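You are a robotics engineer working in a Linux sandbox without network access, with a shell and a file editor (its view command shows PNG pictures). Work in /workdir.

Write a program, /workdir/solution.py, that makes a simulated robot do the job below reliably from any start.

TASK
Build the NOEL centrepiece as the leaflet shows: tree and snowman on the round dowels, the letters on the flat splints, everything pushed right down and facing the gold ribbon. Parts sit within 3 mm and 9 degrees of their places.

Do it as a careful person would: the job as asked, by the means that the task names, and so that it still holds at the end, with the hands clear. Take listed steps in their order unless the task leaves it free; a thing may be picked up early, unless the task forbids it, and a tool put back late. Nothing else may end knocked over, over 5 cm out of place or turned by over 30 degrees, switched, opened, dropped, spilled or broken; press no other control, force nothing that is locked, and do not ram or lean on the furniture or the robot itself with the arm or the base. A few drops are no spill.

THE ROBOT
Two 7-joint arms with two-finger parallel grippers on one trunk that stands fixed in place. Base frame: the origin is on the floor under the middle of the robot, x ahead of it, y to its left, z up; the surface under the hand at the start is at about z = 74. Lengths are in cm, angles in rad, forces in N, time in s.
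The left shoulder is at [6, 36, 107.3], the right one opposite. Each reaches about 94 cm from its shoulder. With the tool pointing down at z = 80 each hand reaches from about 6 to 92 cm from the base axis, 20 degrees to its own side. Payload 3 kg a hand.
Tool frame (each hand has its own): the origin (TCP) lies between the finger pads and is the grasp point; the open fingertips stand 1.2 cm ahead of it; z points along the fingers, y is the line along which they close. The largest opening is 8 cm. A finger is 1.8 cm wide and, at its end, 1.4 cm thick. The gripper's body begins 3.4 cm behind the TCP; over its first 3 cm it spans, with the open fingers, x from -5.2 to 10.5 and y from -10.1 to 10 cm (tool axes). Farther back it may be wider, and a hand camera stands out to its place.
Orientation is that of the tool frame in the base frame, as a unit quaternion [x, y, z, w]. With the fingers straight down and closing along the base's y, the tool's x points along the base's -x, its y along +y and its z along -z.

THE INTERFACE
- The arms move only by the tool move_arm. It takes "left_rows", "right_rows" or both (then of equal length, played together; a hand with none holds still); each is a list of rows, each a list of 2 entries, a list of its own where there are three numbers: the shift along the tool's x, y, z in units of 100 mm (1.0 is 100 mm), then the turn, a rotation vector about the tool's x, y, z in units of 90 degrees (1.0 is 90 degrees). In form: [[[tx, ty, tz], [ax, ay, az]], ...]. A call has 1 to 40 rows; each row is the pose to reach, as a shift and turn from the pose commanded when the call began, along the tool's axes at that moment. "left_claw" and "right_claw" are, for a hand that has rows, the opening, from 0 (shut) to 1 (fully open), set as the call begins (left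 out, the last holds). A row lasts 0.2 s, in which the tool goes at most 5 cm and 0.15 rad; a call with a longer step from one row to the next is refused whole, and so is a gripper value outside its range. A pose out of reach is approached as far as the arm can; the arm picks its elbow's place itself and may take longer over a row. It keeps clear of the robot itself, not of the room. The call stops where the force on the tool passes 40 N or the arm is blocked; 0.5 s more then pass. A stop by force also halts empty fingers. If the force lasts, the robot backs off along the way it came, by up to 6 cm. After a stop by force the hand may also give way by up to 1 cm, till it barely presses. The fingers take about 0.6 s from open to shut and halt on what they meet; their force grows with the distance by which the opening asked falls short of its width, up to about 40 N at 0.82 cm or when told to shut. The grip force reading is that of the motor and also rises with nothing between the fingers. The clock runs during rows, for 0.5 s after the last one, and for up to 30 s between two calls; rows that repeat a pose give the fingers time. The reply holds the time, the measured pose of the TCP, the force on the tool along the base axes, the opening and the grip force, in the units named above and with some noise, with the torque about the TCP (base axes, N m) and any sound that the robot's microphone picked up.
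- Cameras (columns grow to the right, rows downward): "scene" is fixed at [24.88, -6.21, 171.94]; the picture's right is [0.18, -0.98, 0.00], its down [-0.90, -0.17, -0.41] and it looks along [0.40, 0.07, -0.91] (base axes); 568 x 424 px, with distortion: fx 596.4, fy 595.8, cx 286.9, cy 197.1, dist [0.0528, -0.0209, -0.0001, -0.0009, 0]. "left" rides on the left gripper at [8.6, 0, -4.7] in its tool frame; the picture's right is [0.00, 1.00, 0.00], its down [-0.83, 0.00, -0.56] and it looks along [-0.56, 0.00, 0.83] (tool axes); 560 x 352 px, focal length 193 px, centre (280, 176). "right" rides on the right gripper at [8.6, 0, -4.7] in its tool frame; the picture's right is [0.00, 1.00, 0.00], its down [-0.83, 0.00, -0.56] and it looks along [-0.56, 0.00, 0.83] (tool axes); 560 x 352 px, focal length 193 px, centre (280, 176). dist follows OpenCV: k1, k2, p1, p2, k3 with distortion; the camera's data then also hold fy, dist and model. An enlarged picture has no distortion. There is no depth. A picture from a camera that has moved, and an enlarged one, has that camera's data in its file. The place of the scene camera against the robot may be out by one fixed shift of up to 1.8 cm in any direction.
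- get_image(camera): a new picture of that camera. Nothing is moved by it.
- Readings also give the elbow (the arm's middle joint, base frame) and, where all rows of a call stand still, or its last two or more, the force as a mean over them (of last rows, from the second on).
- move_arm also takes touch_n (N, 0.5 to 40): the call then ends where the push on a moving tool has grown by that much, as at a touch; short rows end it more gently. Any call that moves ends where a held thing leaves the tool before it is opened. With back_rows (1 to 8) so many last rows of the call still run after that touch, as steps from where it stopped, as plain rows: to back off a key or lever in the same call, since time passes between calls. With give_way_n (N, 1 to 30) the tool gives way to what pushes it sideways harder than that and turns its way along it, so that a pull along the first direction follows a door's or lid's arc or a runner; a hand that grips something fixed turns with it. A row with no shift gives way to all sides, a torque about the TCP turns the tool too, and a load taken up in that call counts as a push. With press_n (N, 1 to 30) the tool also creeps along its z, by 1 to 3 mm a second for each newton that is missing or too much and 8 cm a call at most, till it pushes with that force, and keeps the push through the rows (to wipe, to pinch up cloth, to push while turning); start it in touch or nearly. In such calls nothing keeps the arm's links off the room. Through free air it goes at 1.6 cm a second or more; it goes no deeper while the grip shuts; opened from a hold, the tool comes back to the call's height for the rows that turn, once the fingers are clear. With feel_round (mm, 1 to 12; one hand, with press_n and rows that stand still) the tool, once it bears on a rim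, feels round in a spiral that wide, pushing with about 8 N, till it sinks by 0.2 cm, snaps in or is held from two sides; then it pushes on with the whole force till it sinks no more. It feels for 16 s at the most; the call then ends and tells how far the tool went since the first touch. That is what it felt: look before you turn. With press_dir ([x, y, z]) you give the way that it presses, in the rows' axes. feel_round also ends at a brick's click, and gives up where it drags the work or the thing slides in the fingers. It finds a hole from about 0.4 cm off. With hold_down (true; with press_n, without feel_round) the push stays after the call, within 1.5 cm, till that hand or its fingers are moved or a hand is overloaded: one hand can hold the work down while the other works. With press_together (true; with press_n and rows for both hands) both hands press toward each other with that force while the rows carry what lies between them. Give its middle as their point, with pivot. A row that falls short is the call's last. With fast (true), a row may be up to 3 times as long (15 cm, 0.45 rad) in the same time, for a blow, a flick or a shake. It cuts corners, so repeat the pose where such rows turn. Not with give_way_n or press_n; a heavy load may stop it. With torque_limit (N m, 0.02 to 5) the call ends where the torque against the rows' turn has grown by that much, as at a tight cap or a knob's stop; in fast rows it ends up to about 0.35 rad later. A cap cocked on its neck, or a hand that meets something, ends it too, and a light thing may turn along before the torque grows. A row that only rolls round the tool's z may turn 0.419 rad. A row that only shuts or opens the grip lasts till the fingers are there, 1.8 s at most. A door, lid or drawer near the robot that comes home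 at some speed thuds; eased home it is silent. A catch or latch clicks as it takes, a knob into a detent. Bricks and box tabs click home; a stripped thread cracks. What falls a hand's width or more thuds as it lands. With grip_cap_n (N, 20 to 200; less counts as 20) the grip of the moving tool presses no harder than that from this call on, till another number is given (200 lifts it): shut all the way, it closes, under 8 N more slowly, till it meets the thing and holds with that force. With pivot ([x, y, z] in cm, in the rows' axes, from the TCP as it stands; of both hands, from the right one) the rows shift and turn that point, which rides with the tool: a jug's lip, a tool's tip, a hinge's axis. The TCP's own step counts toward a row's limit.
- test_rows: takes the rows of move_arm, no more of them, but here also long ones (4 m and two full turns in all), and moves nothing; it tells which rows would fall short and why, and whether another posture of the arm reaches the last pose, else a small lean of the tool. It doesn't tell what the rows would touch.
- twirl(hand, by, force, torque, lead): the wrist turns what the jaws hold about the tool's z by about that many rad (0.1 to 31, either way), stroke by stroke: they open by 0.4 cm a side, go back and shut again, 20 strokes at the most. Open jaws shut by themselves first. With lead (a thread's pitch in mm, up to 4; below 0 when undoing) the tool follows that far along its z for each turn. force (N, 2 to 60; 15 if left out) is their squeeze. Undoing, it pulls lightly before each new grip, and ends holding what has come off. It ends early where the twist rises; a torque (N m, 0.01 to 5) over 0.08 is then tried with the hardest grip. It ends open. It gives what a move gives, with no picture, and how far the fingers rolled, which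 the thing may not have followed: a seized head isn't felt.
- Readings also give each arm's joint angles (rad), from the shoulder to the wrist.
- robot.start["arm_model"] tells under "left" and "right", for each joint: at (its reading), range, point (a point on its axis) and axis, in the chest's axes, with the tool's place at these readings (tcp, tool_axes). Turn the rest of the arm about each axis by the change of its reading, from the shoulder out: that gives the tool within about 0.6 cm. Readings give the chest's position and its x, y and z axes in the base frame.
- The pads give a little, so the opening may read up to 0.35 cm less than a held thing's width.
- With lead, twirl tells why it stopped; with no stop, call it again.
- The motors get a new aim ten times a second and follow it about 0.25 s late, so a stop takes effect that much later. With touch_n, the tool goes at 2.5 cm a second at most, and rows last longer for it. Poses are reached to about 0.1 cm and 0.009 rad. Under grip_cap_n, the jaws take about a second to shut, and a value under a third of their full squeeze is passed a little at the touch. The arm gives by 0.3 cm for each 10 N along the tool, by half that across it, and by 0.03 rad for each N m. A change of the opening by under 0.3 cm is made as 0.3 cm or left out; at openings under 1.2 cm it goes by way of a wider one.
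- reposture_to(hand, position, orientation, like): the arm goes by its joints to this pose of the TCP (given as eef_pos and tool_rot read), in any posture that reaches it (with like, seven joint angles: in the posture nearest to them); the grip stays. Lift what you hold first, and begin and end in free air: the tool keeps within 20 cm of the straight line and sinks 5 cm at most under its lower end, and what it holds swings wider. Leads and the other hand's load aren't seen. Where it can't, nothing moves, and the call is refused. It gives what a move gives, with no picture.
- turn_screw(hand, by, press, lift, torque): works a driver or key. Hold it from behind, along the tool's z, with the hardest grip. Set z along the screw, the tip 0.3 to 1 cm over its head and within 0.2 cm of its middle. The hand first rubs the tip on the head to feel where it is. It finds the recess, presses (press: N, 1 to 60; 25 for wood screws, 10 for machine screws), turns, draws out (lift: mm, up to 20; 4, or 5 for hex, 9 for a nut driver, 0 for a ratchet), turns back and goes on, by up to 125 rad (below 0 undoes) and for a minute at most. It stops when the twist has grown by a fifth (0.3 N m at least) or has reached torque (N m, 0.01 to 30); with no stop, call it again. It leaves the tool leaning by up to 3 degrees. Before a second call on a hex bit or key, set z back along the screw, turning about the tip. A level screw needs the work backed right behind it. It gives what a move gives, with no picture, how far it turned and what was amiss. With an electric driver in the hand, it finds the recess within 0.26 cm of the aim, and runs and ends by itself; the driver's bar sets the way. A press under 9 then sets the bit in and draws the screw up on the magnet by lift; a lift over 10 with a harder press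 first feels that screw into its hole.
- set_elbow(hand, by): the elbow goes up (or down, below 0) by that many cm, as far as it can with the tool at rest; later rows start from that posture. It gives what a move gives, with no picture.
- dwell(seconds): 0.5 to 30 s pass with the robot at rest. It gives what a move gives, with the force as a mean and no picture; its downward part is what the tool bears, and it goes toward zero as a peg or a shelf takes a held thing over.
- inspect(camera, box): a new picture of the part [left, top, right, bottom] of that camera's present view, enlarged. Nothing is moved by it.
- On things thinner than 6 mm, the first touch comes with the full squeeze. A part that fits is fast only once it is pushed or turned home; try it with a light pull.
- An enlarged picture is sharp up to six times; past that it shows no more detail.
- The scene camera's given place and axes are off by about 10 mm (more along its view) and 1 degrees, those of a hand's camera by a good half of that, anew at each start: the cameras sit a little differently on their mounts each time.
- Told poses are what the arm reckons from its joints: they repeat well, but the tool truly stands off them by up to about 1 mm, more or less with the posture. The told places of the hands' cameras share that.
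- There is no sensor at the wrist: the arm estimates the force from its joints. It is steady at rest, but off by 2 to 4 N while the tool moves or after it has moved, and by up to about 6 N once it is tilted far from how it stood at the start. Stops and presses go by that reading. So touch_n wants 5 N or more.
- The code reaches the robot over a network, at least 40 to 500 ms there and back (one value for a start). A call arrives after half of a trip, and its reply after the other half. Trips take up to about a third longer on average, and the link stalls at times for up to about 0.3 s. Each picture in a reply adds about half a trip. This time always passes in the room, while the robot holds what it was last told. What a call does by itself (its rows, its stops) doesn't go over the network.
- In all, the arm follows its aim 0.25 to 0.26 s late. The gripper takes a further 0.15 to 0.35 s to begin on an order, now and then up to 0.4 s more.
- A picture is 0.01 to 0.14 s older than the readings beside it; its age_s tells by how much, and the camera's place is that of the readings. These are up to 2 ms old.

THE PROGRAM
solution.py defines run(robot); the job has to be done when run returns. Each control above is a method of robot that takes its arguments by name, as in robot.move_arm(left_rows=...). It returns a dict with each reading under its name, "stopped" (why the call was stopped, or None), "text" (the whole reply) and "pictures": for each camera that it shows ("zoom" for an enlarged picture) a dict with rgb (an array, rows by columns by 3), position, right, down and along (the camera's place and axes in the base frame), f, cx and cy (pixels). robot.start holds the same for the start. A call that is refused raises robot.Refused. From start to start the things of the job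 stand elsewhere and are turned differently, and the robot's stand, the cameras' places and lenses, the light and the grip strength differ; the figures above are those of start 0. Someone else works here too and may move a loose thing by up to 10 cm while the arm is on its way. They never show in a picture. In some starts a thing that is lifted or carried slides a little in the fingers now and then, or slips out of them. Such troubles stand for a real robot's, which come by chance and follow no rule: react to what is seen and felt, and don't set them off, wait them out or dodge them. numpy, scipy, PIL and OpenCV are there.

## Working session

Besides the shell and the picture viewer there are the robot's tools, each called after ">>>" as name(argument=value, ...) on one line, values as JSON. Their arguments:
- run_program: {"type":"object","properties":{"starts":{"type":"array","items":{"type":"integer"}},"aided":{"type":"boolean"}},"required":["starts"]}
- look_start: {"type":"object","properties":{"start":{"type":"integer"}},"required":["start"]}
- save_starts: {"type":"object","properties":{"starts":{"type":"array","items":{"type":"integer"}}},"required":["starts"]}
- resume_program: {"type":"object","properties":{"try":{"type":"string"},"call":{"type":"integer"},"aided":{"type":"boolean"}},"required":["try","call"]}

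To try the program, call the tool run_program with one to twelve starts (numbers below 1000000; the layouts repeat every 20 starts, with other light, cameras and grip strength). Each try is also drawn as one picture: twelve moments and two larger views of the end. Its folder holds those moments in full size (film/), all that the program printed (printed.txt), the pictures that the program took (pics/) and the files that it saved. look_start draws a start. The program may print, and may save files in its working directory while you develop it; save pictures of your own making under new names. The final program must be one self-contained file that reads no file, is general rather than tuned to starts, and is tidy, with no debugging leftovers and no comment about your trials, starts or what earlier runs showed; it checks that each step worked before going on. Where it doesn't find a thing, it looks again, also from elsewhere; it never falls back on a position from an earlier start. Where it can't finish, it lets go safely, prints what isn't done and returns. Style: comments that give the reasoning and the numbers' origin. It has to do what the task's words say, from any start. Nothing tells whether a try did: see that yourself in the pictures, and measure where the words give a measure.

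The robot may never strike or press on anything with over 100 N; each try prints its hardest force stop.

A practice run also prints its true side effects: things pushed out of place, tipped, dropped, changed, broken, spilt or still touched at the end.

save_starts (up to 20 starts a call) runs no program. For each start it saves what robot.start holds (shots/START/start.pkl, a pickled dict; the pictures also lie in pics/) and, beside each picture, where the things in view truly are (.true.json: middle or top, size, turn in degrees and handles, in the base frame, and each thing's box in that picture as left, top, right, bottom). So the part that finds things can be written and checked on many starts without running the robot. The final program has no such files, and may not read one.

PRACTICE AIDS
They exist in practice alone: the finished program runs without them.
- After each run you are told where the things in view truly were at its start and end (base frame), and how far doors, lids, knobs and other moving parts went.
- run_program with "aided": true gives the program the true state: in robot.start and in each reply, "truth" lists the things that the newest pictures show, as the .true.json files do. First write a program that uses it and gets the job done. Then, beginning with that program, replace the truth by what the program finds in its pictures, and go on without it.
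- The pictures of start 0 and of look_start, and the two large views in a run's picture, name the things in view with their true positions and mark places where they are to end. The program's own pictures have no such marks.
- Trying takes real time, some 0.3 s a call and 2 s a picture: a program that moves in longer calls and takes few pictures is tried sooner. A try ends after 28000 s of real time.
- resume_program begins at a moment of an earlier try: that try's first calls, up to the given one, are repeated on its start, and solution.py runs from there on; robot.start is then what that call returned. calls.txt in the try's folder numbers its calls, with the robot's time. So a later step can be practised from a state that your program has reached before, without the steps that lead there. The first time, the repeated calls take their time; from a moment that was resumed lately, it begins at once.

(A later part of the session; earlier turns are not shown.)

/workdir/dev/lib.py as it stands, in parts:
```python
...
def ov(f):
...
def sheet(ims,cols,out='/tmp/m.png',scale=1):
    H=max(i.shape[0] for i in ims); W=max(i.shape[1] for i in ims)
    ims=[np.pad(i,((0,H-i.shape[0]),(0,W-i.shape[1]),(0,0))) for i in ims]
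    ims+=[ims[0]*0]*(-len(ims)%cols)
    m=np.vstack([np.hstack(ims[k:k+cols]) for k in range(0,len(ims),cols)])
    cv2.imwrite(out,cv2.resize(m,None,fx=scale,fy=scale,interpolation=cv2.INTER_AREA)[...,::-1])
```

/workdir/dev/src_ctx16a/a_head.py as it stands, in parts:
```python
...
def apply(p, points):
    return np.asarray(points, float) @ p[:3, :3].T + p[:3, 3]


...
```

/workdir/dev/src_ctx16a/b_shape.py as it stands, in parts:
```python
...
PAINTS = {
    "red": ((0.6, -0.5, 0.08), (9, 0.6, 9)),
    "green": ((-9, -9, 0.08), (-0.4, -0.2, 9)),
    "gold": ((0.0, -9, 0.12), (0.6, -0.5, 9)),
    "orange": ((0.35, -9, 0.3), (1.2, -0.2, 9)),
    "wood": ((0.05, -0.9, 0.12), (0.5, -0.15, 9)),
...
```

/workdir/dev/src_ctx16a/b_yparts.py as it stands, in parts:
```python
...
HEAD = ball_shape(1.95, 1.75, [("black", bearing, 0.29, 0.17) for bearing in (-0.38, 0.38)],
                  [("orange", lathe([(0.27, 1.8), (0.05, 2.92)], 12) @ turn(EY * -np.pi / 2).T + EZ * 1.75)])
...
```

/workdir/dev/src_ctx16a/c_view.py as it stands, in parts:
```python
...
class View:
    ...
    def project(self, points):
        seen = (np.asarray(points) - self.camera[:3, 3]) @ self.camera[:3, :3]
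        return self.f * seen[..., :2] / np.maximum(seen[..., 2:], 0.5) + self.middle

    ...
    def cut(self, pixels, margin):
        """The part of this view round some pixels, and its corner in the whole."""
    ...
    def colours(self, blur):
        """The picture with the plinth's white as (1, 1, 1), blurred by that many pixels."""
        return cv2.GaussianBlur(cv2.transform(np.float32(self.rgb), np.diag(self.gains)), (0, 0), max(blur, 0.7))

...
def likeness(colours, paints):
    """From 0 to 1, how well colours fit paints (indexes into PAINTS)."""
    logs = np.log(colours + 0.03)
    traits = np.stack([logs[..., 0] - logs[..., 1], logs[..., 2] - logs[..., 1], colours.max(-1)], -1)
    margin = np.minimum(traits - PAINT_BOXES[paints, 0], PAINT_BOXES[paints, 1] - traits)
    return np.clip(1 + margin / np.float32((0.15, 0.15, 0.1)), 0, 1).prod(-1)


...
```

View /tmp/m.png

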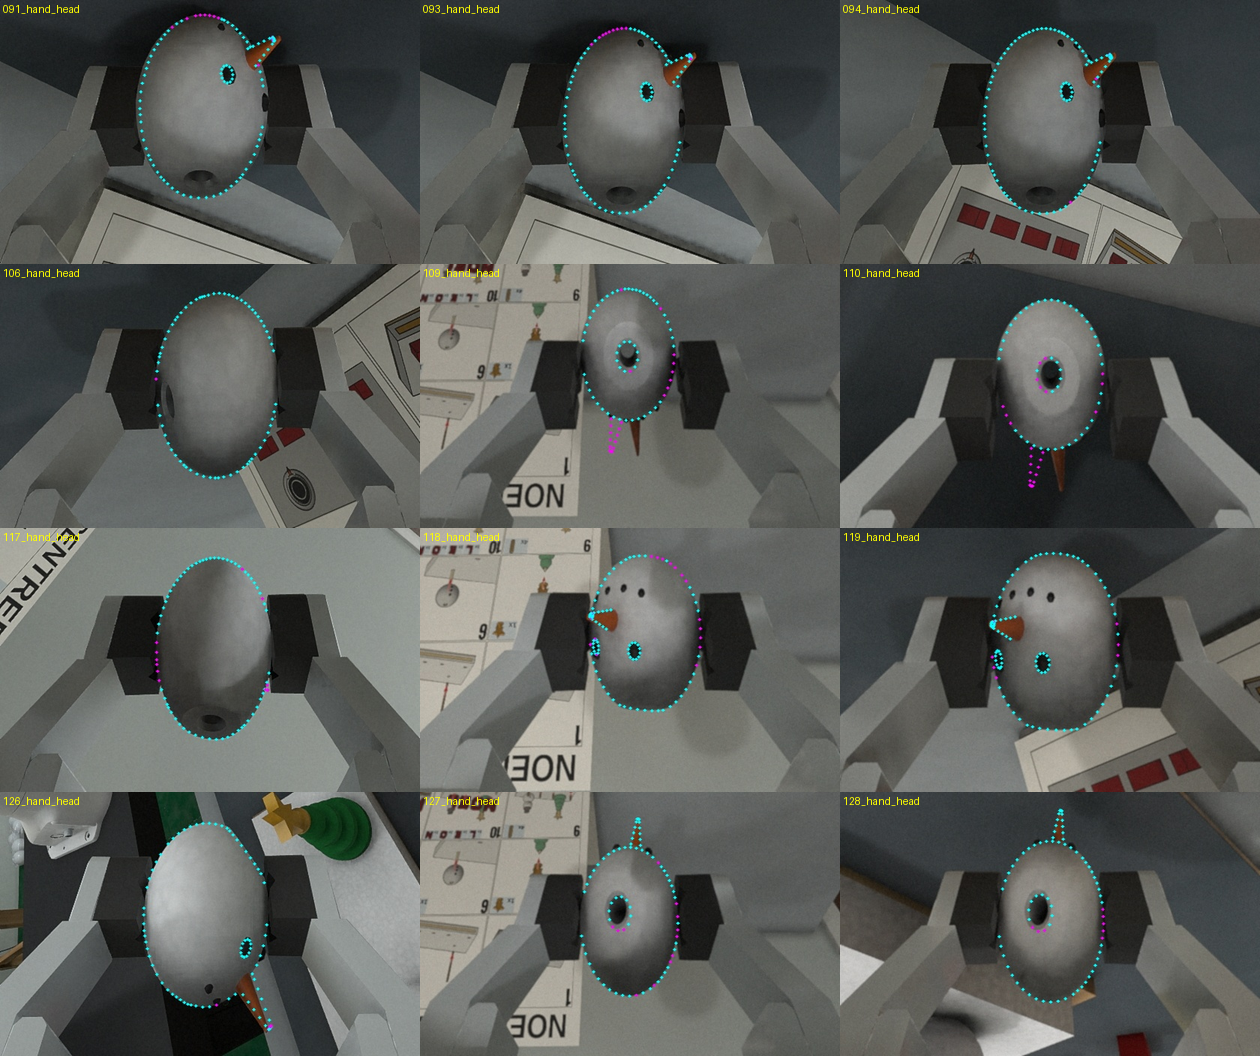

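```bash
cd /workdir/dev; cat src/c_wsearch.py; cat lib.py; cat src/b_shape.py
```

```text
# ---------------------------------------------------------------- searching for a shape


def best_views(views, point, count=5):
    """The views that show a point largest."""
    return sorted((v for v in views if v.inside(v.project(point), 15) and v.scale(point) < v.f / 6),
                  key=lambda v: -v.scale(point))[:count]


def turns_about_z(axes, count, span=2 * np.pi):
    return [turn(EZ * span * k / count) @ axes for k in range(count)]


def spiral(count):
    """Directions spread evenly from straight up to straight down, a golden angle apart."""
    heights, bearings = np.linspace(1, -1, count), 2.4 * np.arange(count)
    return np.c_[np.sqrt(1 - heights ** 2)[:, None] * np.c_[np.cos(bearings), np.sin(bearings)], heights]


def resting_sides(shape):
    """The normals of those sides of a shape's hull that have its weight over them."""
    hull, weight = Convex(shape.corners), shape.skin.mean(0)
    feet = weight - hull.normals * (hull.normals @ weight + hull.offsets)[:, None]
    return hull.normals[hull.distance(feet) < 1e-3]


def stances_on(downs, shape, symmetry):
    """The axes of a shape with any of these directions down, in turns that move its ends by 7 mm."""
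    kept, stances = [], []
    for down in downs:
        if all(axes @ down @ other < 0.98 for other in kept for axes in turns_about_z(np.eye(3), symmetry)):
            kept.append(down)
            count = 1 if symmetry > 2 and abs(down[2]) > 0.99 else round(9 * shape.radius)
            stances += turns_about_z(turn(swing(down, -EZ)), count)
    return stances


def painted_cells(paint, cells, views, cell, known):
    """Those ground cells near which most views agree that something of this paint stands, besides the known things."""
    standing = np.zeros(len(cells), bool)
    for height in (0.3, 1.0, 2.0):
        points, votes, seeing = cells + EZ * height, 0, 0
        for view in views:
            sees = view.inside(view.project(points))
            votes = votes + sees * view.paint_maps(paint)[0][view.nearest(points)] / 255
            seeing = seeing + sees
        index = np.flatnonzero((votes > 0.55 * seeing) & (votes > 1.2))
        for shape, placed in known:
            if shape.paint == paint:
                index = index[shape.distance(apply(inverse(placed), points[index])) > 0.25]
        standing[index] = True
    near = KDTree(cells[standing]).query(cells, distance_upper_bound=5 * cell)[0] if standing.any() else np.inf
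    return cells[np.isfinite(near) & np.ones(len(cells), bool)]


def search(shape, stances, cells, views, count=6, tile=6.0):
    """The poses, among the stances (axes) set down on the cells, whose outlines lie best on
    edges of the shape's paint. Within a tile the outline is taken to be the same."""
    found = []
    tiles = np.unique(cells[:, :2] // tile, axis=0, return_inverse=True)[1].ravel()
    for group in (cells[tiles == k] for k in np.unique(tiles)):
        centre = group.mean(0)
        chosen = best_views(views, centre + EZ)
        for axes in stances if len(chosen) > 1 else ():
            placed = shape.set_on(centre, axes)
            body = apply(placed, 0.8 * shape.skin[::max(len(shape.skin) // 12, 1)] + 0.2 * shape.middle)
            scores = []
            for view in chosen:
                index, _, points, _, normals = outline(shape, placed, view)
                keep = np.flatnonzero(shape.paints[index] == list(PAINTS).index(shape.paint))
                if len(keep) > 10:
                    keep = keep[np.linspace(0, len(keep) - 1, 48).astype(int)]
                    painted, edges = view.paint_maps(shape.paint)
                    directions = np.round(np.arctan2(normals[keep, 1], normals[keep, 0]) * 8 / np.pi).astype(int) % 8
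                    shifts = (group - centre)[:, None]
                    scores.append(edges[(directions, *view.nearest(points[keep] + shifts))].mean(1)
                                  * (0.3 + painted[view.nearest(body + shifts)].mean(1) / 255))
            if len(scores) > 1:
                score = np.sum(scores, 0) / (len(scores) + 0.3)
                found.append((score.max(), shifted(placed, group[score.argmax()] - centre)))
    kept = []
    for _, placed in sorted(found, key=lambda entry: -entry[0]):
        if all(np.linalg.norm(apply(placed, shape.middle) - apply(other, shape.middle)) > 0.8
               or gap(placed, other)[1] > 0.7 for other in kept):
            kept.append(placed)
            if len(kept) == count:
                break
    return kept


def best_turn(shape, placed, views, others, threaded):
    """A ball's outline says nothing of its turn, and most letters look the same upside down. Of the turns
    that keep the outline, this is the one that puts bores, slots, beads and nose on spots of their paints."""
    if shape.paint == "white":
        # Steps of 0.09 rad: upside down, the body has its buttons less than 0.2 rad from where they belong.
        pivot, spins = shape.pieces[0].middle, np.array(turns_about_z(turn(EZ * yaw_of(placed)), 72))
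        choices = np.vstack([turn(swing(EZ, up)) @ spins for up in ([EZ] if threaded else spiral(1600))])
    else:
        pivot = shape.middle
        choices = placed[:3, :3] @ [flip for flip in map(turn, (0 * EX, *np.pi * np.eye(3)))
                                    if shape.distance((shape.corners - pivot) @ flip + pivot).max() < 0.1]
    spots = [(paint, middle, normal, 0.35) for paint, middle, normal, _ in shape.marks]
    spots += [("orange", shape.pieces[1].middle, -EX, -0.2)] if shape is HEAD else []
    centre, ups = apply(placed, pivot), choices[:, 2, 2]
    score = 0.15 * len(views) * ((np.abs(ups) if shape is BODY else ups) > 0.995)  # most often it stands
    for view in views:
        scale, eye = view.scale(centre), view.camera[:3, 3]
        front = centre + shape.radius * unit(eye - centre)
        if any(other.hides(apply(inverse(where), eye), apply(inverse(where), front[None]))[0] for other, where in others):
            continue
        view = view.cut(view.project(centre[None]), 6 * scale)[0]
        fine, coarse = view.colours(0.05 * scale), view.colours(0.4 * scale)
        contrast = np.clip(np.linalg.norm(fine - coarse, axis=2) / (coarse.max(2) + 0.1) / 0.3 - 0.2, 0, 1)
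        contrast *= fine.min(2) < coarse.min(2)
        free = np.ones(contrast.shape, np.uint8)  # a finger's edge would pass for a dark spot
        for finger, where in in_the_way(view, shape):
            cv2.fillConvexPoly(free, cv2.convexHull(np.int32(view.project(apply(where, finger.corners)))), 0)
        free = cv2.distanceTransform(free, cv2.DIST_L2, 3) > 0.5 * scale
        for paint, middle, normal, facing in spots:
            shown = cv2.GaussianBlur(likeness(fine, list(PAINTS).index(paint)) * contrast, (0, 0), 0.15 * scale)
            pixels = view.nearest(centre + choices @ (middle - pivot))
            score = score + (choices @ normal @ unit(eye - centre) > facing) * free[pixels] * (2 * shown[pixels] - 0.15)
    return pose(centre, choices[score.argmax()]) @ pose(-pivot)
import sys,glob,pickle
G={}
for f in sorted(glob.glob('/workdir/dev/src/*.py')): exec(compile(open(f).read(),f,'exec'),globals())
np.set_printoptions(precision=3,suppress=True,linewidth=200)
class FakeArm:
    def __init__(s,mount,width=8,gains=None): s.mount=mount; s.width=width; s.load=None; s.gains=np.ones(3) if gains is None else gains
def mkview(d,mount,gains=None):
    cam=d['tool']@MOUNT
    return View(dict(position=cam[:3,3],right=cam[:3,0],down=cam[:3,1],along=cam[:3,2],f=d['f'],cx=d['middle'][0],cy=d['middle'][1],rgb=d['rgb']),FakeArm(mount,d['opening'],gains))
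STARTS=(0,2,4,7,10,11,15,19)
def load(s,r='012'): return pickle.load(open(f'/workdir/runs/{r}_start{s}/survey.pkl','rb'))
KIT={p.name:p for p in kit()}
def view_of(d):
    rgb=cv2.imdecode(d['jpg'],1)
    v=View.__new__(View); v.tool,v.camera,v.f,v.middle,v.rgb,v.opening,v.gains=d['tool'],d['camera'],d['f'],d['middle'],rgb,d['opening'],d['gains']
    v.height,v.width=rgb.shape[:2]; v.maps={}
    v.load=d['load'] and Load(KIT[d['load'][0]],None,d['load'][1])
    return v
def ov(f):
    d=pickle.load(open(f,'rb')); b=Bench(d['frame']); T={t.name:t for t in b.things}
    if 'others' in d:
        for n,p in d['others']: T[n].pose=p
        d['part']=T[d['thing']]
    else:
        for t,p in zip(b.things,d['poses']): t.pose=p
        for t,p in zip(b.parts,d['done']): t.done=p
    d['views']=[view_of(v) for v in d['views']]; d['bench']=b; d['T']=T
    return d
def draw(shape,placed,view,others=(),warp=np.eye(4),img=None):
    if img is None: img=np.ascontiguousarray(np.uint8(np.clip(view.rgb,0,255)))
    index,crease,points,pixels,normals=outline(shape,warp@placed,view,[*others,*in_the_way(view,shape)])
    if len(index)<2: return img
    off,sure=find_edges(view,pixels,normals,shape.paints[index],crease,0.08*np.median(view.scale(points)))
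    for p,s in zip(pixels,sure):
        cv2.circle(img,tuple(int(round(x)) for x in p*16),24,(0,255,255) if s>0.5 else (255,0,255),-1,cv2.LINE_AA,4)
    return img
def sheet(ims,cols,out='/tmp/m.png',scale=1):
    H=max(i.shape[0] for i in ims); W=max(i.shape[1] for i in ims)
    ims=[np.pad(i,((0,H-i.shape[0]),(0,W-i.shape[1]),(0,0))) for i in ims]
    ims+=[ims[0]*0]*(-len(ims)%cols)
    m=np.vstack([np.hstack(ims[k:k+cols]) for k in range(0,len(ims),cols)])
    cv2.imwrite(out,cv2.resize(m,None,fx=scale,fy=scale,interpolation=cv2.INTER_AREA)[...,::-1])
# ---------------------------------------------------------------- shapes

# Each paint is a box in log(red / green), log(blue / green) and brightness (the plinth's top is 1).
PAINTS = {
    "red": ((0.6, -0.5, 0.08), (9, 0.6, 9)),
    "green": ((-9, -9, 0.08), (-0.4, -0.2, 9)),
    "gold": ((0.0, -9, 0.12), (0.6, -0.5, 9)),
    "orange": ((0.35, -9, 0.3), (1.2, -0.2, 9)),
    "wood": ((0.05, -0.9, 0.12), (0.5, -0.15, 9)),
    "cream": ((0.0, -0.4, 0.4), (0.2, -0.08, 9)),
    "white": ((-0.12, -0.2, 0.35), (0.14, 0.12, 9)),
    "black": ((-0.12, -0.2, 0), (0.25, 0.12, 0.36)),
    "dark": ((-9, -9, 0), (9, 9, 0.55)),
}
PAINT_BOXES = np.array(list(PAINTS.values()), np.float32)


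def box(low, high):
    return np.array(list(itertools.product(*zip(low, high))), float)


def lathe(profile, facets=32):
    """Corner points of a solid turned about z, from its (radius, height) pairs."""
    angles = np.arange(facets) * 2 * np.pi / facets
    return np.array([(r * np.cos(a), r * np.sin(a), z) for r, z in profile for a in angles])


def prism(outline, thickness):
    """Corner points of a plate that faces -x, from its outline as a reader sees it (right, up)."""
    return np.array([(x, -u, z) for u, z in outline for x in (-thickness / 2, thickness / 2)])


class Convex:
    def __init__(self, corners, paint=None):
        self.hull, self.paint = ConvexHull(corners), paint
        self.corners = self.hull.points[self.hull.vertices]
        planes = np.unique(self.hull.equations.round(5), axis=0)
        self.normals, self.offsets = planes[:, :3], planes[:, 3]
        self.middle = self.corners.mean(0)
        self.radius = np.linalg.norm(corners - self.middle, axis=1).max()

    def distance(self, points):
        """How far points lie outside, below 0 for those inside; a little short round corners."""
        return (points @ self.normals.T + self.offsets).max(-1)

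    def hides(self, eye, points):
        """Which points have this piece between themselves and the eye."""
        rays = points - eye
        hidden = np.sum(np.cross(rays, self.middle - eye) ** 2, 1) < self.radius ** 2 * np.sum(rays ** 2, 1)
        if hidden.any():
            slope = rays[hidden] @ self.normals.T + 1e-12
            crossing = -(self.normals @ eye + self.offsets) / slope
            enter = np.where(slope < 0, crossing, 0).max(1, initial=0)
            hidden[hidden] = enter < np.where(slope > 0, crossing, 1).min(1, initial=1)
        return hidden

    def edges(self, spacing):
        """Rows of (point, tangent, one face's normal, the other's, length) along the edges."""
        hull, rows = self.hull, []
        for face, corner in np.argwhere(hull.neighbors > np.arange(len(hull.neighbors))[:, None]):
            first, second = hull.equations[[face, hull.neighbors[face, corner]], :3]
            if first @ second < 0.99999:
                a, b = hull.points[np.delete(hull.simplices[face], corner)]
                length = np.linalg.norm(b - a)
                count = max(round(length / spacing), 1)
                rows += [(*(a + s * (b - a)), *((b - a) / length), *first, *second, length / count)
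                         for s in (np.arange(count) + 0.5) / count]
        return np.array(rows)

    def skin(self, spacing):
        """Points all over the surface."""
        points = [self.corners]
        for a, b, c in self.hull.points[self.hull.simplices]:
            count = int(np.ceil(max(np.linalg.norm([b - a, c - a, c - b], axis=1)) / spacing * 1.5))
            steps = np.array([(i, j) for i in range(count + 1) for j in range(count + 1 - i)]) / count
            points.append(a + steps @ (b - a, c - a))
        points = np.vstack(points)
        return points[np.unique(np.round(points / spacing * 1.3), axis=0, return_index=True)[1]]


class Shape:
    """A union of painted convex pieces, with sample points on the edges that a camera can see.
    Marks are painted circles on it: (paint, middle, normal, radius). Bands are painted round its
    z axis: (paint, radius, low, high)."""

    def __init__(self, pieces, marks=(), bands=(), spacing=0.2):
        self.paint, self.marks = pieces[0][0], marks
        self.pieces = [Convex(corners, paint) for paint, corners in pieces]
        self.corners = np.vstack([piece.corners for piece in self.pieces])
        self.middle = (self.corners.min(0) + self.corners.max(0)) / 2
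        self.radius = np.linalg.norm(self.corners - self.middle, axis=1).max()
        self.skin = np.vstack([piece.skin(2 * spacing) for piece in self.pieces])
        self.core = np.vstack([(piece.corners + piece.middle) / 2 for piece in self.pieces])
        rows, paints = [], []
        for (paint, _), piece in zip(pieces, self.pieces):
            edges = piece.edges(spacing)
            # An edge that lies on an earlier piece is there already, or is none. Nor is there
            # one where a later piece carries on from either face.
            for other in self.pieces[:len(rows)]:
                edges = edges[other.distance(edges[:, :3]) > 1e-3]
            for other in self.pieces[len(rows) + 1:]:
                for a, b in ((6, 9), (9, 6)):
                    probe = edges[:, :3] + 0.02 * edges[:, a:a + 3] - 0.005 * edges[:, b:b + 3]
                    edges = edges[other.distance(probe) > 0]
            rows.append(np.c_[edges, edges[:, 6:9] + edges[:, 9:12], np.zeros(len(edges))])
            paints += [paint] * len(edges)
        for paint, middle, normal, radius in marks:
            for out in lathe([(1, 0)], 12) @ turn(swing(EZ, normal)).T:
                rows.append([[*(middle + radius * out), *np.cross(normal, out), *normal, *normal, 0.2, *out, 1]])
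                paints.append(paint)
        for paint, radius, *heights in bands:
            for (z, way), out in itertools.product(zip(heights, (-EZ, EZ)), lathe([(1, 0)])):
                rows.append([[*(radius * out + EZ * z), *np.cross(EZ, out), *out, *out, 0.4, *way, 1]])
                paints.append(paint)
        rows = np.vstack(rows)
        self.points, self.tangents, self.first, self.second = np.split(rows[:, :12], 4, 1)
        self.lengths, self.outward, self.marked = rows[:, 12], rows[:, 13:16], rows[:, 16] > 0
        self.paints = np.array([list(PAINTS).index(paint) for paint in paints])
        self.sharp = np.sum(self.first * self.second, 1) < np.cos(0.6)
        # Sight is tested just off the surface; a hole's rim lies under its chamfer.
        self.lifted = self.points + np.where(self.marked[:, None], 0.2, 0.015) * (self.first + self.second) / 2

    def set_on(self, spot, axes):
        """The pose with these axes that has its middle over a spot and its lowest corner level with it."""
        return pose(spot - (*(axes @ self.middle)[:2], (self.corners @ axes[2]).min()), axes)

    def distance(self, points):
        return np.min([piece.distance(points) for piece in self.pieces], 0)

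    def holds(self, points):
        """Whether any of the points lies well inside: a quarter of the way to a piece's middle."""
        return any(piece.distance(points).min() < piece.distance(piece.middle) / 4 for piece in self.pieces)

    def hides(self, eye, points):
        return np.any([piece.hides(eye, points) for piece in self.pieces], 0)

    def visible(self, eye):
        """The samples that show as edges from the eye, and which of them are creases, not outline."""
        rays = eye - self.points
        rays /= np.linalg.norm(rays, axis=1)[:, None]
        first, second = np.sum(rays * self.first, 1), np.sum(rays * self.second, 1)
        crease = (first > 0.1) & (second > 0.1) & self.sharp
        shown = np.where(self.marked, first > 0.4, crease | (first * second < 0))
        index = np.flatnonzero(shown & (np.abs(np.sum(rays * self.tangents, 1)) < 0.93))
        index = index[~self.hides(eye, self.lifted[index])]
        return index, crease[index]
```

```bash
cd /workdir/dev; cat src/c_view.py; R=../runs; python3 mont.py -c 1 -s 0.8 $R/060_start113/ov/074_study*.jpg $R/060_start113/ov/083_study*.jpg $R/060_start117/ov/111_study*.jpg $R/060_start119/ov/131_study*.jpg
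```

```text
# ---------------------------------------------------------------- pictures


class View:
    """A hand camera's picture with the camera's pose."""

    def __init__(self, data, arm):
        told = pose(data["position"], np.array([data["right"], data["down"], data["along"]]).T)
        self.tool = squared(told @ inverse(MOUNT))
        self.camera = self.tool @ arm.mount
        self.f, self.middle = data["f"], np.array([data["cx"], data["cy"]])
        self.rgb = data["rgb"]
        self.height, self.width = self.rgb.shape[:2]
        self.opening, self.load, self.gains = arm.width, arm.load, arm.gains
        self.maps = {}  # of one paint at a time, as they are big

    def project(self, points):
        seen = (np.asarray(points) - self.camera[:3, 3]) @ self.camera[:3, :3]
        return self.f * seen[..., :2] / np.maximum(seen[..., 2:], 0.5) + self.middle

    def scale(self, points):
        """Pixels per cm at points."""
        return self.f / np.maximum((points - self.camera[:3, 3]) @ self.camera[:3, 2], 0.5)

    def inside(self, pixels, border=1):
        return ((pixels >= border) & (pixels <= (self.width - 1 - border, self.height - 1 - border))).all(-1)

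    def cut(self, pixels, margin):
        """The part of this view round some pixels, and its corner in the whole."""
        low, high = (np.clip(bound, 0, (self.width - 1, self.height - 1)).astype(int)
                     for bound in (pixels.min(0) - margin, pixels.max(0) + margin))
        part = copy.copy(self)
        part.rgb, part.middle = self.rgb[low[1]:high[1] + 1, low[0]:high[0] + 1], self.middle - low
        part.height, part.width = part.rgb.shape[:2]
        return part, low

    def colours(self, blur):
        """The picture with the plinth's white as (1, 1, 1), blurred by that many pixels."""
        return cv2.GaussianBlur(cv2.transform(np.float32(self.rgb), np.diag(self.gains)), (0, 0), max(blur, 0.7))

    def paint_maps(self, paint):
        """Where the paint shows, and where its edges run for each of eight directions of their
        normals. These are smeared by 3 pixels, about a cell of the search."""
        if paint not in self.maps:
            colours = self.colours(1)
            painted = likeness(colours, list(PAINTS).index(paint))
            dx, dy = (cv2.Sobel(colours, -1, *order, scale=0.25) for order in ((1, 0), (0, 1)))
            xx, xy, yy = (dx * dx).sum(2), (dx * dy).sum(2), (dy * dy).sum(2)
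            contrast = np.sqrt(xx + yy) / (colours.max(2) + 0.15)
            strength = contrast / (contrast + 0.06) * (contrast > 0.025) * cv2.dilate(painted, np.ones((5, 5)))
            direction = np.arctan2(2 * xy, xx - yy)  # twice the normal's angle
            edges = (strength * np.maximum(np.cos(direction - k * np.pi / 4), 0) ** 2 for k in range(8))
            edges = [cv2.blur(cv2.dilate(np.uint8(255 * edge), np.ones((5, 5))), (7, 7)) for edge in edges]
            self.maps = {paint: (np.uint8(255 * painted), np.array(edges))}
        return self.maps[paint]

    def nearest(self, points):
        """Row and column indexes of the pixels that show the points."""
        pixels = (self.project(points) + 0.5).astype(np.int32)
        return np.clip(pixels[..., 1], 0, self.height - 1), np.clip(pixels[..., 0], 0, self.width - 1)


def sample(image, pixels):
    """Bilinear lookup of an array of pixel places."""
    flat = np.asarray(pixels, np.float32).reshape(-1, 2)
    padded = np.pad(flat, ((0, -len(flat) % 1024), (0, 0))).reshape(-1, 1024, 2)
    values = cv2.remap(image, padded, None, cv2.INTER_LINEAR, borderMode=cv2.BORDER_REPLICATE)
    return values.reshape(-1, *image.shape[2:])[:len(flat)].reshape(*pixels.shape[:-1], *image.shape[2:])


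def stitch(quarters):
    """One picture from four. Each has its own exposure, so they are evened out at the seams."""
    def beside(left, right):
        ratio = np.median((right[:, 0].sum(1) + 1) / (left[:, -1].sum(1) + 1)) ** 0.5
        return np.hstack([left * ratio, right / ratio]).astype(np.float32)

    upper, lower = (beside(*pair).swapaxes(0, 1) for pair in np.float32(quarters).reshape(2, 2, *quarters[0].shape))
    whole = beside(upper, lower).swapaxes(0, 1)
    return np.ascontiguousarray(whole.clip(0, 255).round(), np.uint8)


def likeness(colours, paints):
    """From 0 to 1, how well colours fit paints (indexes into PAINTS)."""
    logs = np.log(colours + 0.03)
    traits = np.stack([logs[..., 0] - logs[..., 1], logs[..., 2] - logs[..., 1], colours.max(-1)], -1)
    margin = np.minimum(traits - PAINT_BOXES[paints, 0], PAINT_BOXES[paints, 1] - traits)
    return np.clip(1 + margin / np.float32((0.15, 0.15, 0.1)), 0, 1).prod(-1)


# ---------------------------------------------------------------- fitting a shape to pictures


def outline(shape, placed, view, others=()):
    """The edge samples of a shape that a view shows: their indexes, which are creases, their
    places, pixels and outward normals in the picture. Others are (shape, pose) pairs that may hide it."""
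    eye = view.camera[:3, 3]
    index, crease = shape.visible(apply(np.linalg.inv(placed), eye))
    points = apply(placed, shape.points[index])
    pixels = view.project(points)
    keep = view.inside(pixels, 4)
    middle = apply(placed, shape.middle) - eye
    for other, where in others:
        apart = np.linalg.norm(np.cross(unit(middle), apply(where, other.middle) - eye))
        if apart < shape.radius + other.radius:
            back = inverse(where)
            keep &= ~other.hides(apply(back, eye), apply(back @ placed, shape.lifted[index]))
    index, crease, points, pixels = index[keep], crease[keep], points[keep], pixels[keep]
    along = view.project(points + 0.01 * shape.tangents[index] @ placed[:3, :3].T) - pixels
    normals = along[:, ::-1] * (1, -1) / np.maximum(np.linalg.norm(along, axis=1), 1e-9)[:, None]
    out = view.project(points + 0.01 * shape.outward[index] @ placed[:3, :3].T) - pixels
    return index, crease, points, pixels, normals * np.where(np.sum(out * normals, 1) < 0, -1, 1)[:, None]


def find_edges(view, pixels, normals, paints, crease, reach):
    """For each sample, the offset in pixels to the best edge within reach (pixels) along its
    normal that has the sample's paint on its inner side, and how sure that edge is (0 to 1)."""
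    step = max(reach / 8, 0.75)
    count = max(int(np.ceil(reach / step)), 3)
    lines = pixels[:, None] + normals[:, None] * step * np.arange(-count - 4, count + 5)[:, None]
    aside = (normals[:, ::-1] * (1, -1))[:, None] * 1.5 * step
    part, corner = view.cut(pixels, (count + 9) * step)
    strips = sample(part.colours(0.8 * step), np.stack([lines - aside, lines, lines + aside]) - corner)
    colours = strips.mean(0)
    fits = likeness(colours, paints[:, None])
    slope = np.linalg.norm(colours[:, 4:-2] - colours[:, 2:-4], axis=2)
    before, peak, after = slope[:, :-2], slope[:, 1:-1], slope[:, 2:]
    inner, outer = np.maximum(fits[:, :-8], fits[:, 2:-6]), fits[:, 8:]
    grain = 1.3 * np.percentile(np.linalg.norm(strips[0] - strips[2], axis=2), 25)  # along an edge, little else changes
    contrast = np.maximum(peak - grain, 0) / (colours[:, 4:-4].max(2) + 0.15)
    sure = np.clip((contrast - 0.005) / 0.035, 0, 1) * inner * ((peak >= before) & (peak > after))
    sure *= np.where(crease[:, None], outer, 1)
    places = np.arange(-count, count + 1)
    merit = sure * np.minimum(contrast, 0.3) ** 0.5 * np.where(crease[:, None], 1, 1 - 0.6 * outer)
    best = np.argmax(merit * np.exp(-(places / count) ** 2), 1)
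    before, peak, after, sure = (a[np.arange(len(best)), best] for a in (before, peak, after, sure))
    fraction = np.clip(0.5 * (after - before) / np.maximum(2 * peak - before - after, 1e-6), -0.5, 0.5)
    return (places[best] + fraction) * step, sure


def squashed(view, factor):
    """Foam in the grip shows scaled along the closing line: that map of space."""
    return view.tool @ np.diag([1, factor, 1, 1]) @ inverse(view.tool)


def fit(shape, guess, views, others=(), reaches=(0.4, 0.25, 0.12, 0.08), spread=(1, 1, 1, 0.5, 0.5, 0.5),
        axes=np.eye(3), pivot=None, squash=(1, 1e-4), slack=0.06):
    """Moves a shape from a guessed pose until its edges lie on those in the views, searching
    within each of the reaches (cm) in turn. The guess is trusted to the spread: shifts of the pivot
    along, and turns about, the axes. Squash is the guess and spread of a held part's scaling.
    Each view may be out of place by the slack, as the arm's error changes with its posture.
    Returns the pose, the share of the edges that were found (0 to 1), and their length in cm."""
    pivot = shape.middle if pivot is None else pivot
    spread = np.r_[spread, squash[1], [slack] * 3 * len(views)]
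    basis = linalg.block_diag(axes, axes, np.eye(len(spread) - 6)) * spread
    total, placed = np.zeros(len(spread)), guess  # the total is in spreads
    for reach in (*reaches, None):
        rows, misses, weights, found, seen = [], [], [], 0, 0
        centre, changes = apply(placed, pivot), basis @ total
        for view, column in zip(views, itertools.count(7, 3)):
            warp = pose(changes[column:column + 3]) @ squashed(view, squash[0] + changes[6])
            index, crease, points, pixels, normals = outline(shape, warp @ placed, view, [*others, *in_the_way(view, shape)])
            if len(index) < 4:
                continue
            scale = view.scale(points)
            offsets, sure = find_edges(view, pixels, normals, shape.paints[index], crease,
                                       (reach or 0.08) * np.median(scale))
            # The direction in space in which a sample has to move to cross its edge fastest.
            across = np.c_[normals, -np.sum(normals * (pixels - view.middle), 1) / view.f] @ view.camera[:3, :3].T
            pulled, closing, plain = across @ warp[:3, :3], view.tool[:3, 1], apply(placed, shape.points[index])
            rows.append(np.zeros((len(index), len(spread))))
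            rows[-1][:, :6] = np.c_[pulled, np.cross(plain - centre, pulled)]
            rows[-1][:, 6] = (across @ closing) * ((plain - view.tool[:3, 3]) @ closing)
            rows[-1][:, column:column + 3] = across
            misses.append(offsets / scale)
            lengths = shape.lengths[index] * np.where(crease, 0.5, 1)
            # An edge is good to 0.2 mm and half a pixel; each cm of it counts as one measurement.
            noise = np.hypot(0.02, 0.5 / scale)
            weights.append(np.c_[sure * lengths / noise ** 2, np.hypot(1.5 * noise, 0.3 * (reach or 0))])
            found += np.sum(sure * lengths * np.exp(-(misses[-1] / noise / 2.2) ** 2))
            seen += lengths.sum()
        if not rows:
            return guess, 0, 0
        if reach is None:
            return squared(placed), found / seen, seen
        rows, misses, (weights, widths) = np.vstack(rows) @ basis, np.concatenate(misses), np.vstack(weights).T
        step = np.zeros(len(spread))
        for widening in (3, 2, 1.3, 1, 1):
            robust = weights / (1 + ((misses - rows @ step) / (widening * widths)) ** 2) ** 2
            step = np.linalg.solve(rows.T * robust @ rows + np.eye(len(step)), rows.T * robust @ misses - total)
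        total += step
        change = basis @ step
        placed = pose(centre + change[:3], turn(change[3:6])) @ pose(-centre) @ placed
```

View /tmp/m.png

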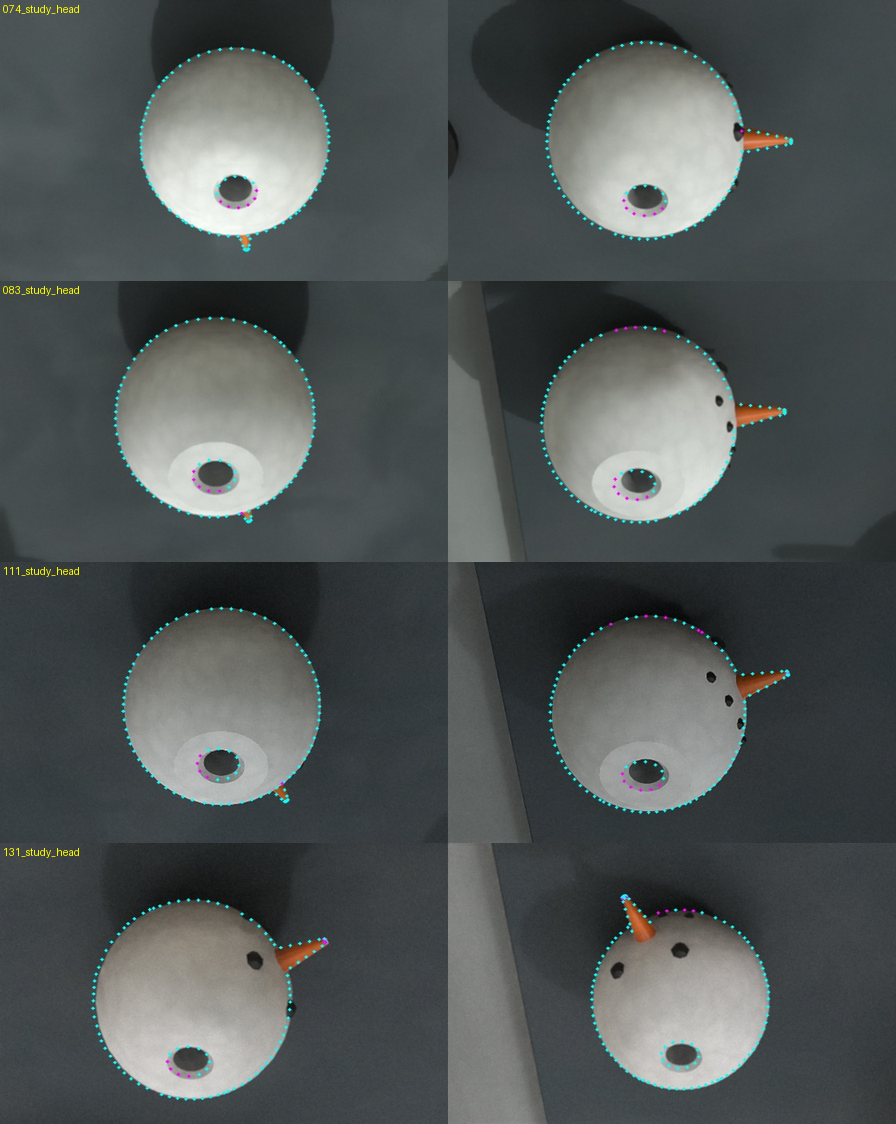

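```bash
cd /workdir/dev; cat > t.py <<'EOF'
from lib import *
R='/workdir/runs/'
ims=[]
for f in ('060_start113/ov/074_study_head','060_start119/ov/131_study_head','060_start119/ov/113_study_head','060_start117/ov/111_study_head'):
    d=ov(R+f+'.pkl'); X=d['X']; centre=apply(X,HEAD.pieces[0].middle)
    print(f,len(d['views']),d['views'][0].gains)
    for view in d['views']:
        scale=view.scale(centre); view=view.cut(view.project(centre[None]),3.2*scale)[0]
        fine,coarse=view.colours(0.05*scale),view.colours(0.4*scale)
        contrast=np.clip(np.linalg.norm(fine-coarse,axis=2)/(coarse.max(2)+0.1)/0.3-0.2,0,1)*(fine.min(2)<coarse.min(2))
        out=[cv2.GaussianBlur(likeness(fine,list(PAINTS).index(p))*contrast,(0,0),0.15*scale) for p in ('orange','black','dark')]
        im=np.hstack([np.uint8(view.rgb),np.uint8(np.clip(np.dstack(out)*400,0,255))])
        ims.append(cv2.resize(im,(400,200)))
sheet(ims,4)
EOF
python3 t.py
```

```text
060_start113/ov/074_study_head 4 [0.005 0.005 0.005]
060_start119/ov/131_study_head 4 [0.006 0.006 0.006]
060_start119/ov/113_study_head 4 [0.006 0.006 0.006]
060_start117/ov/111_study_head 4 [0.006 0.006 0.006]
```

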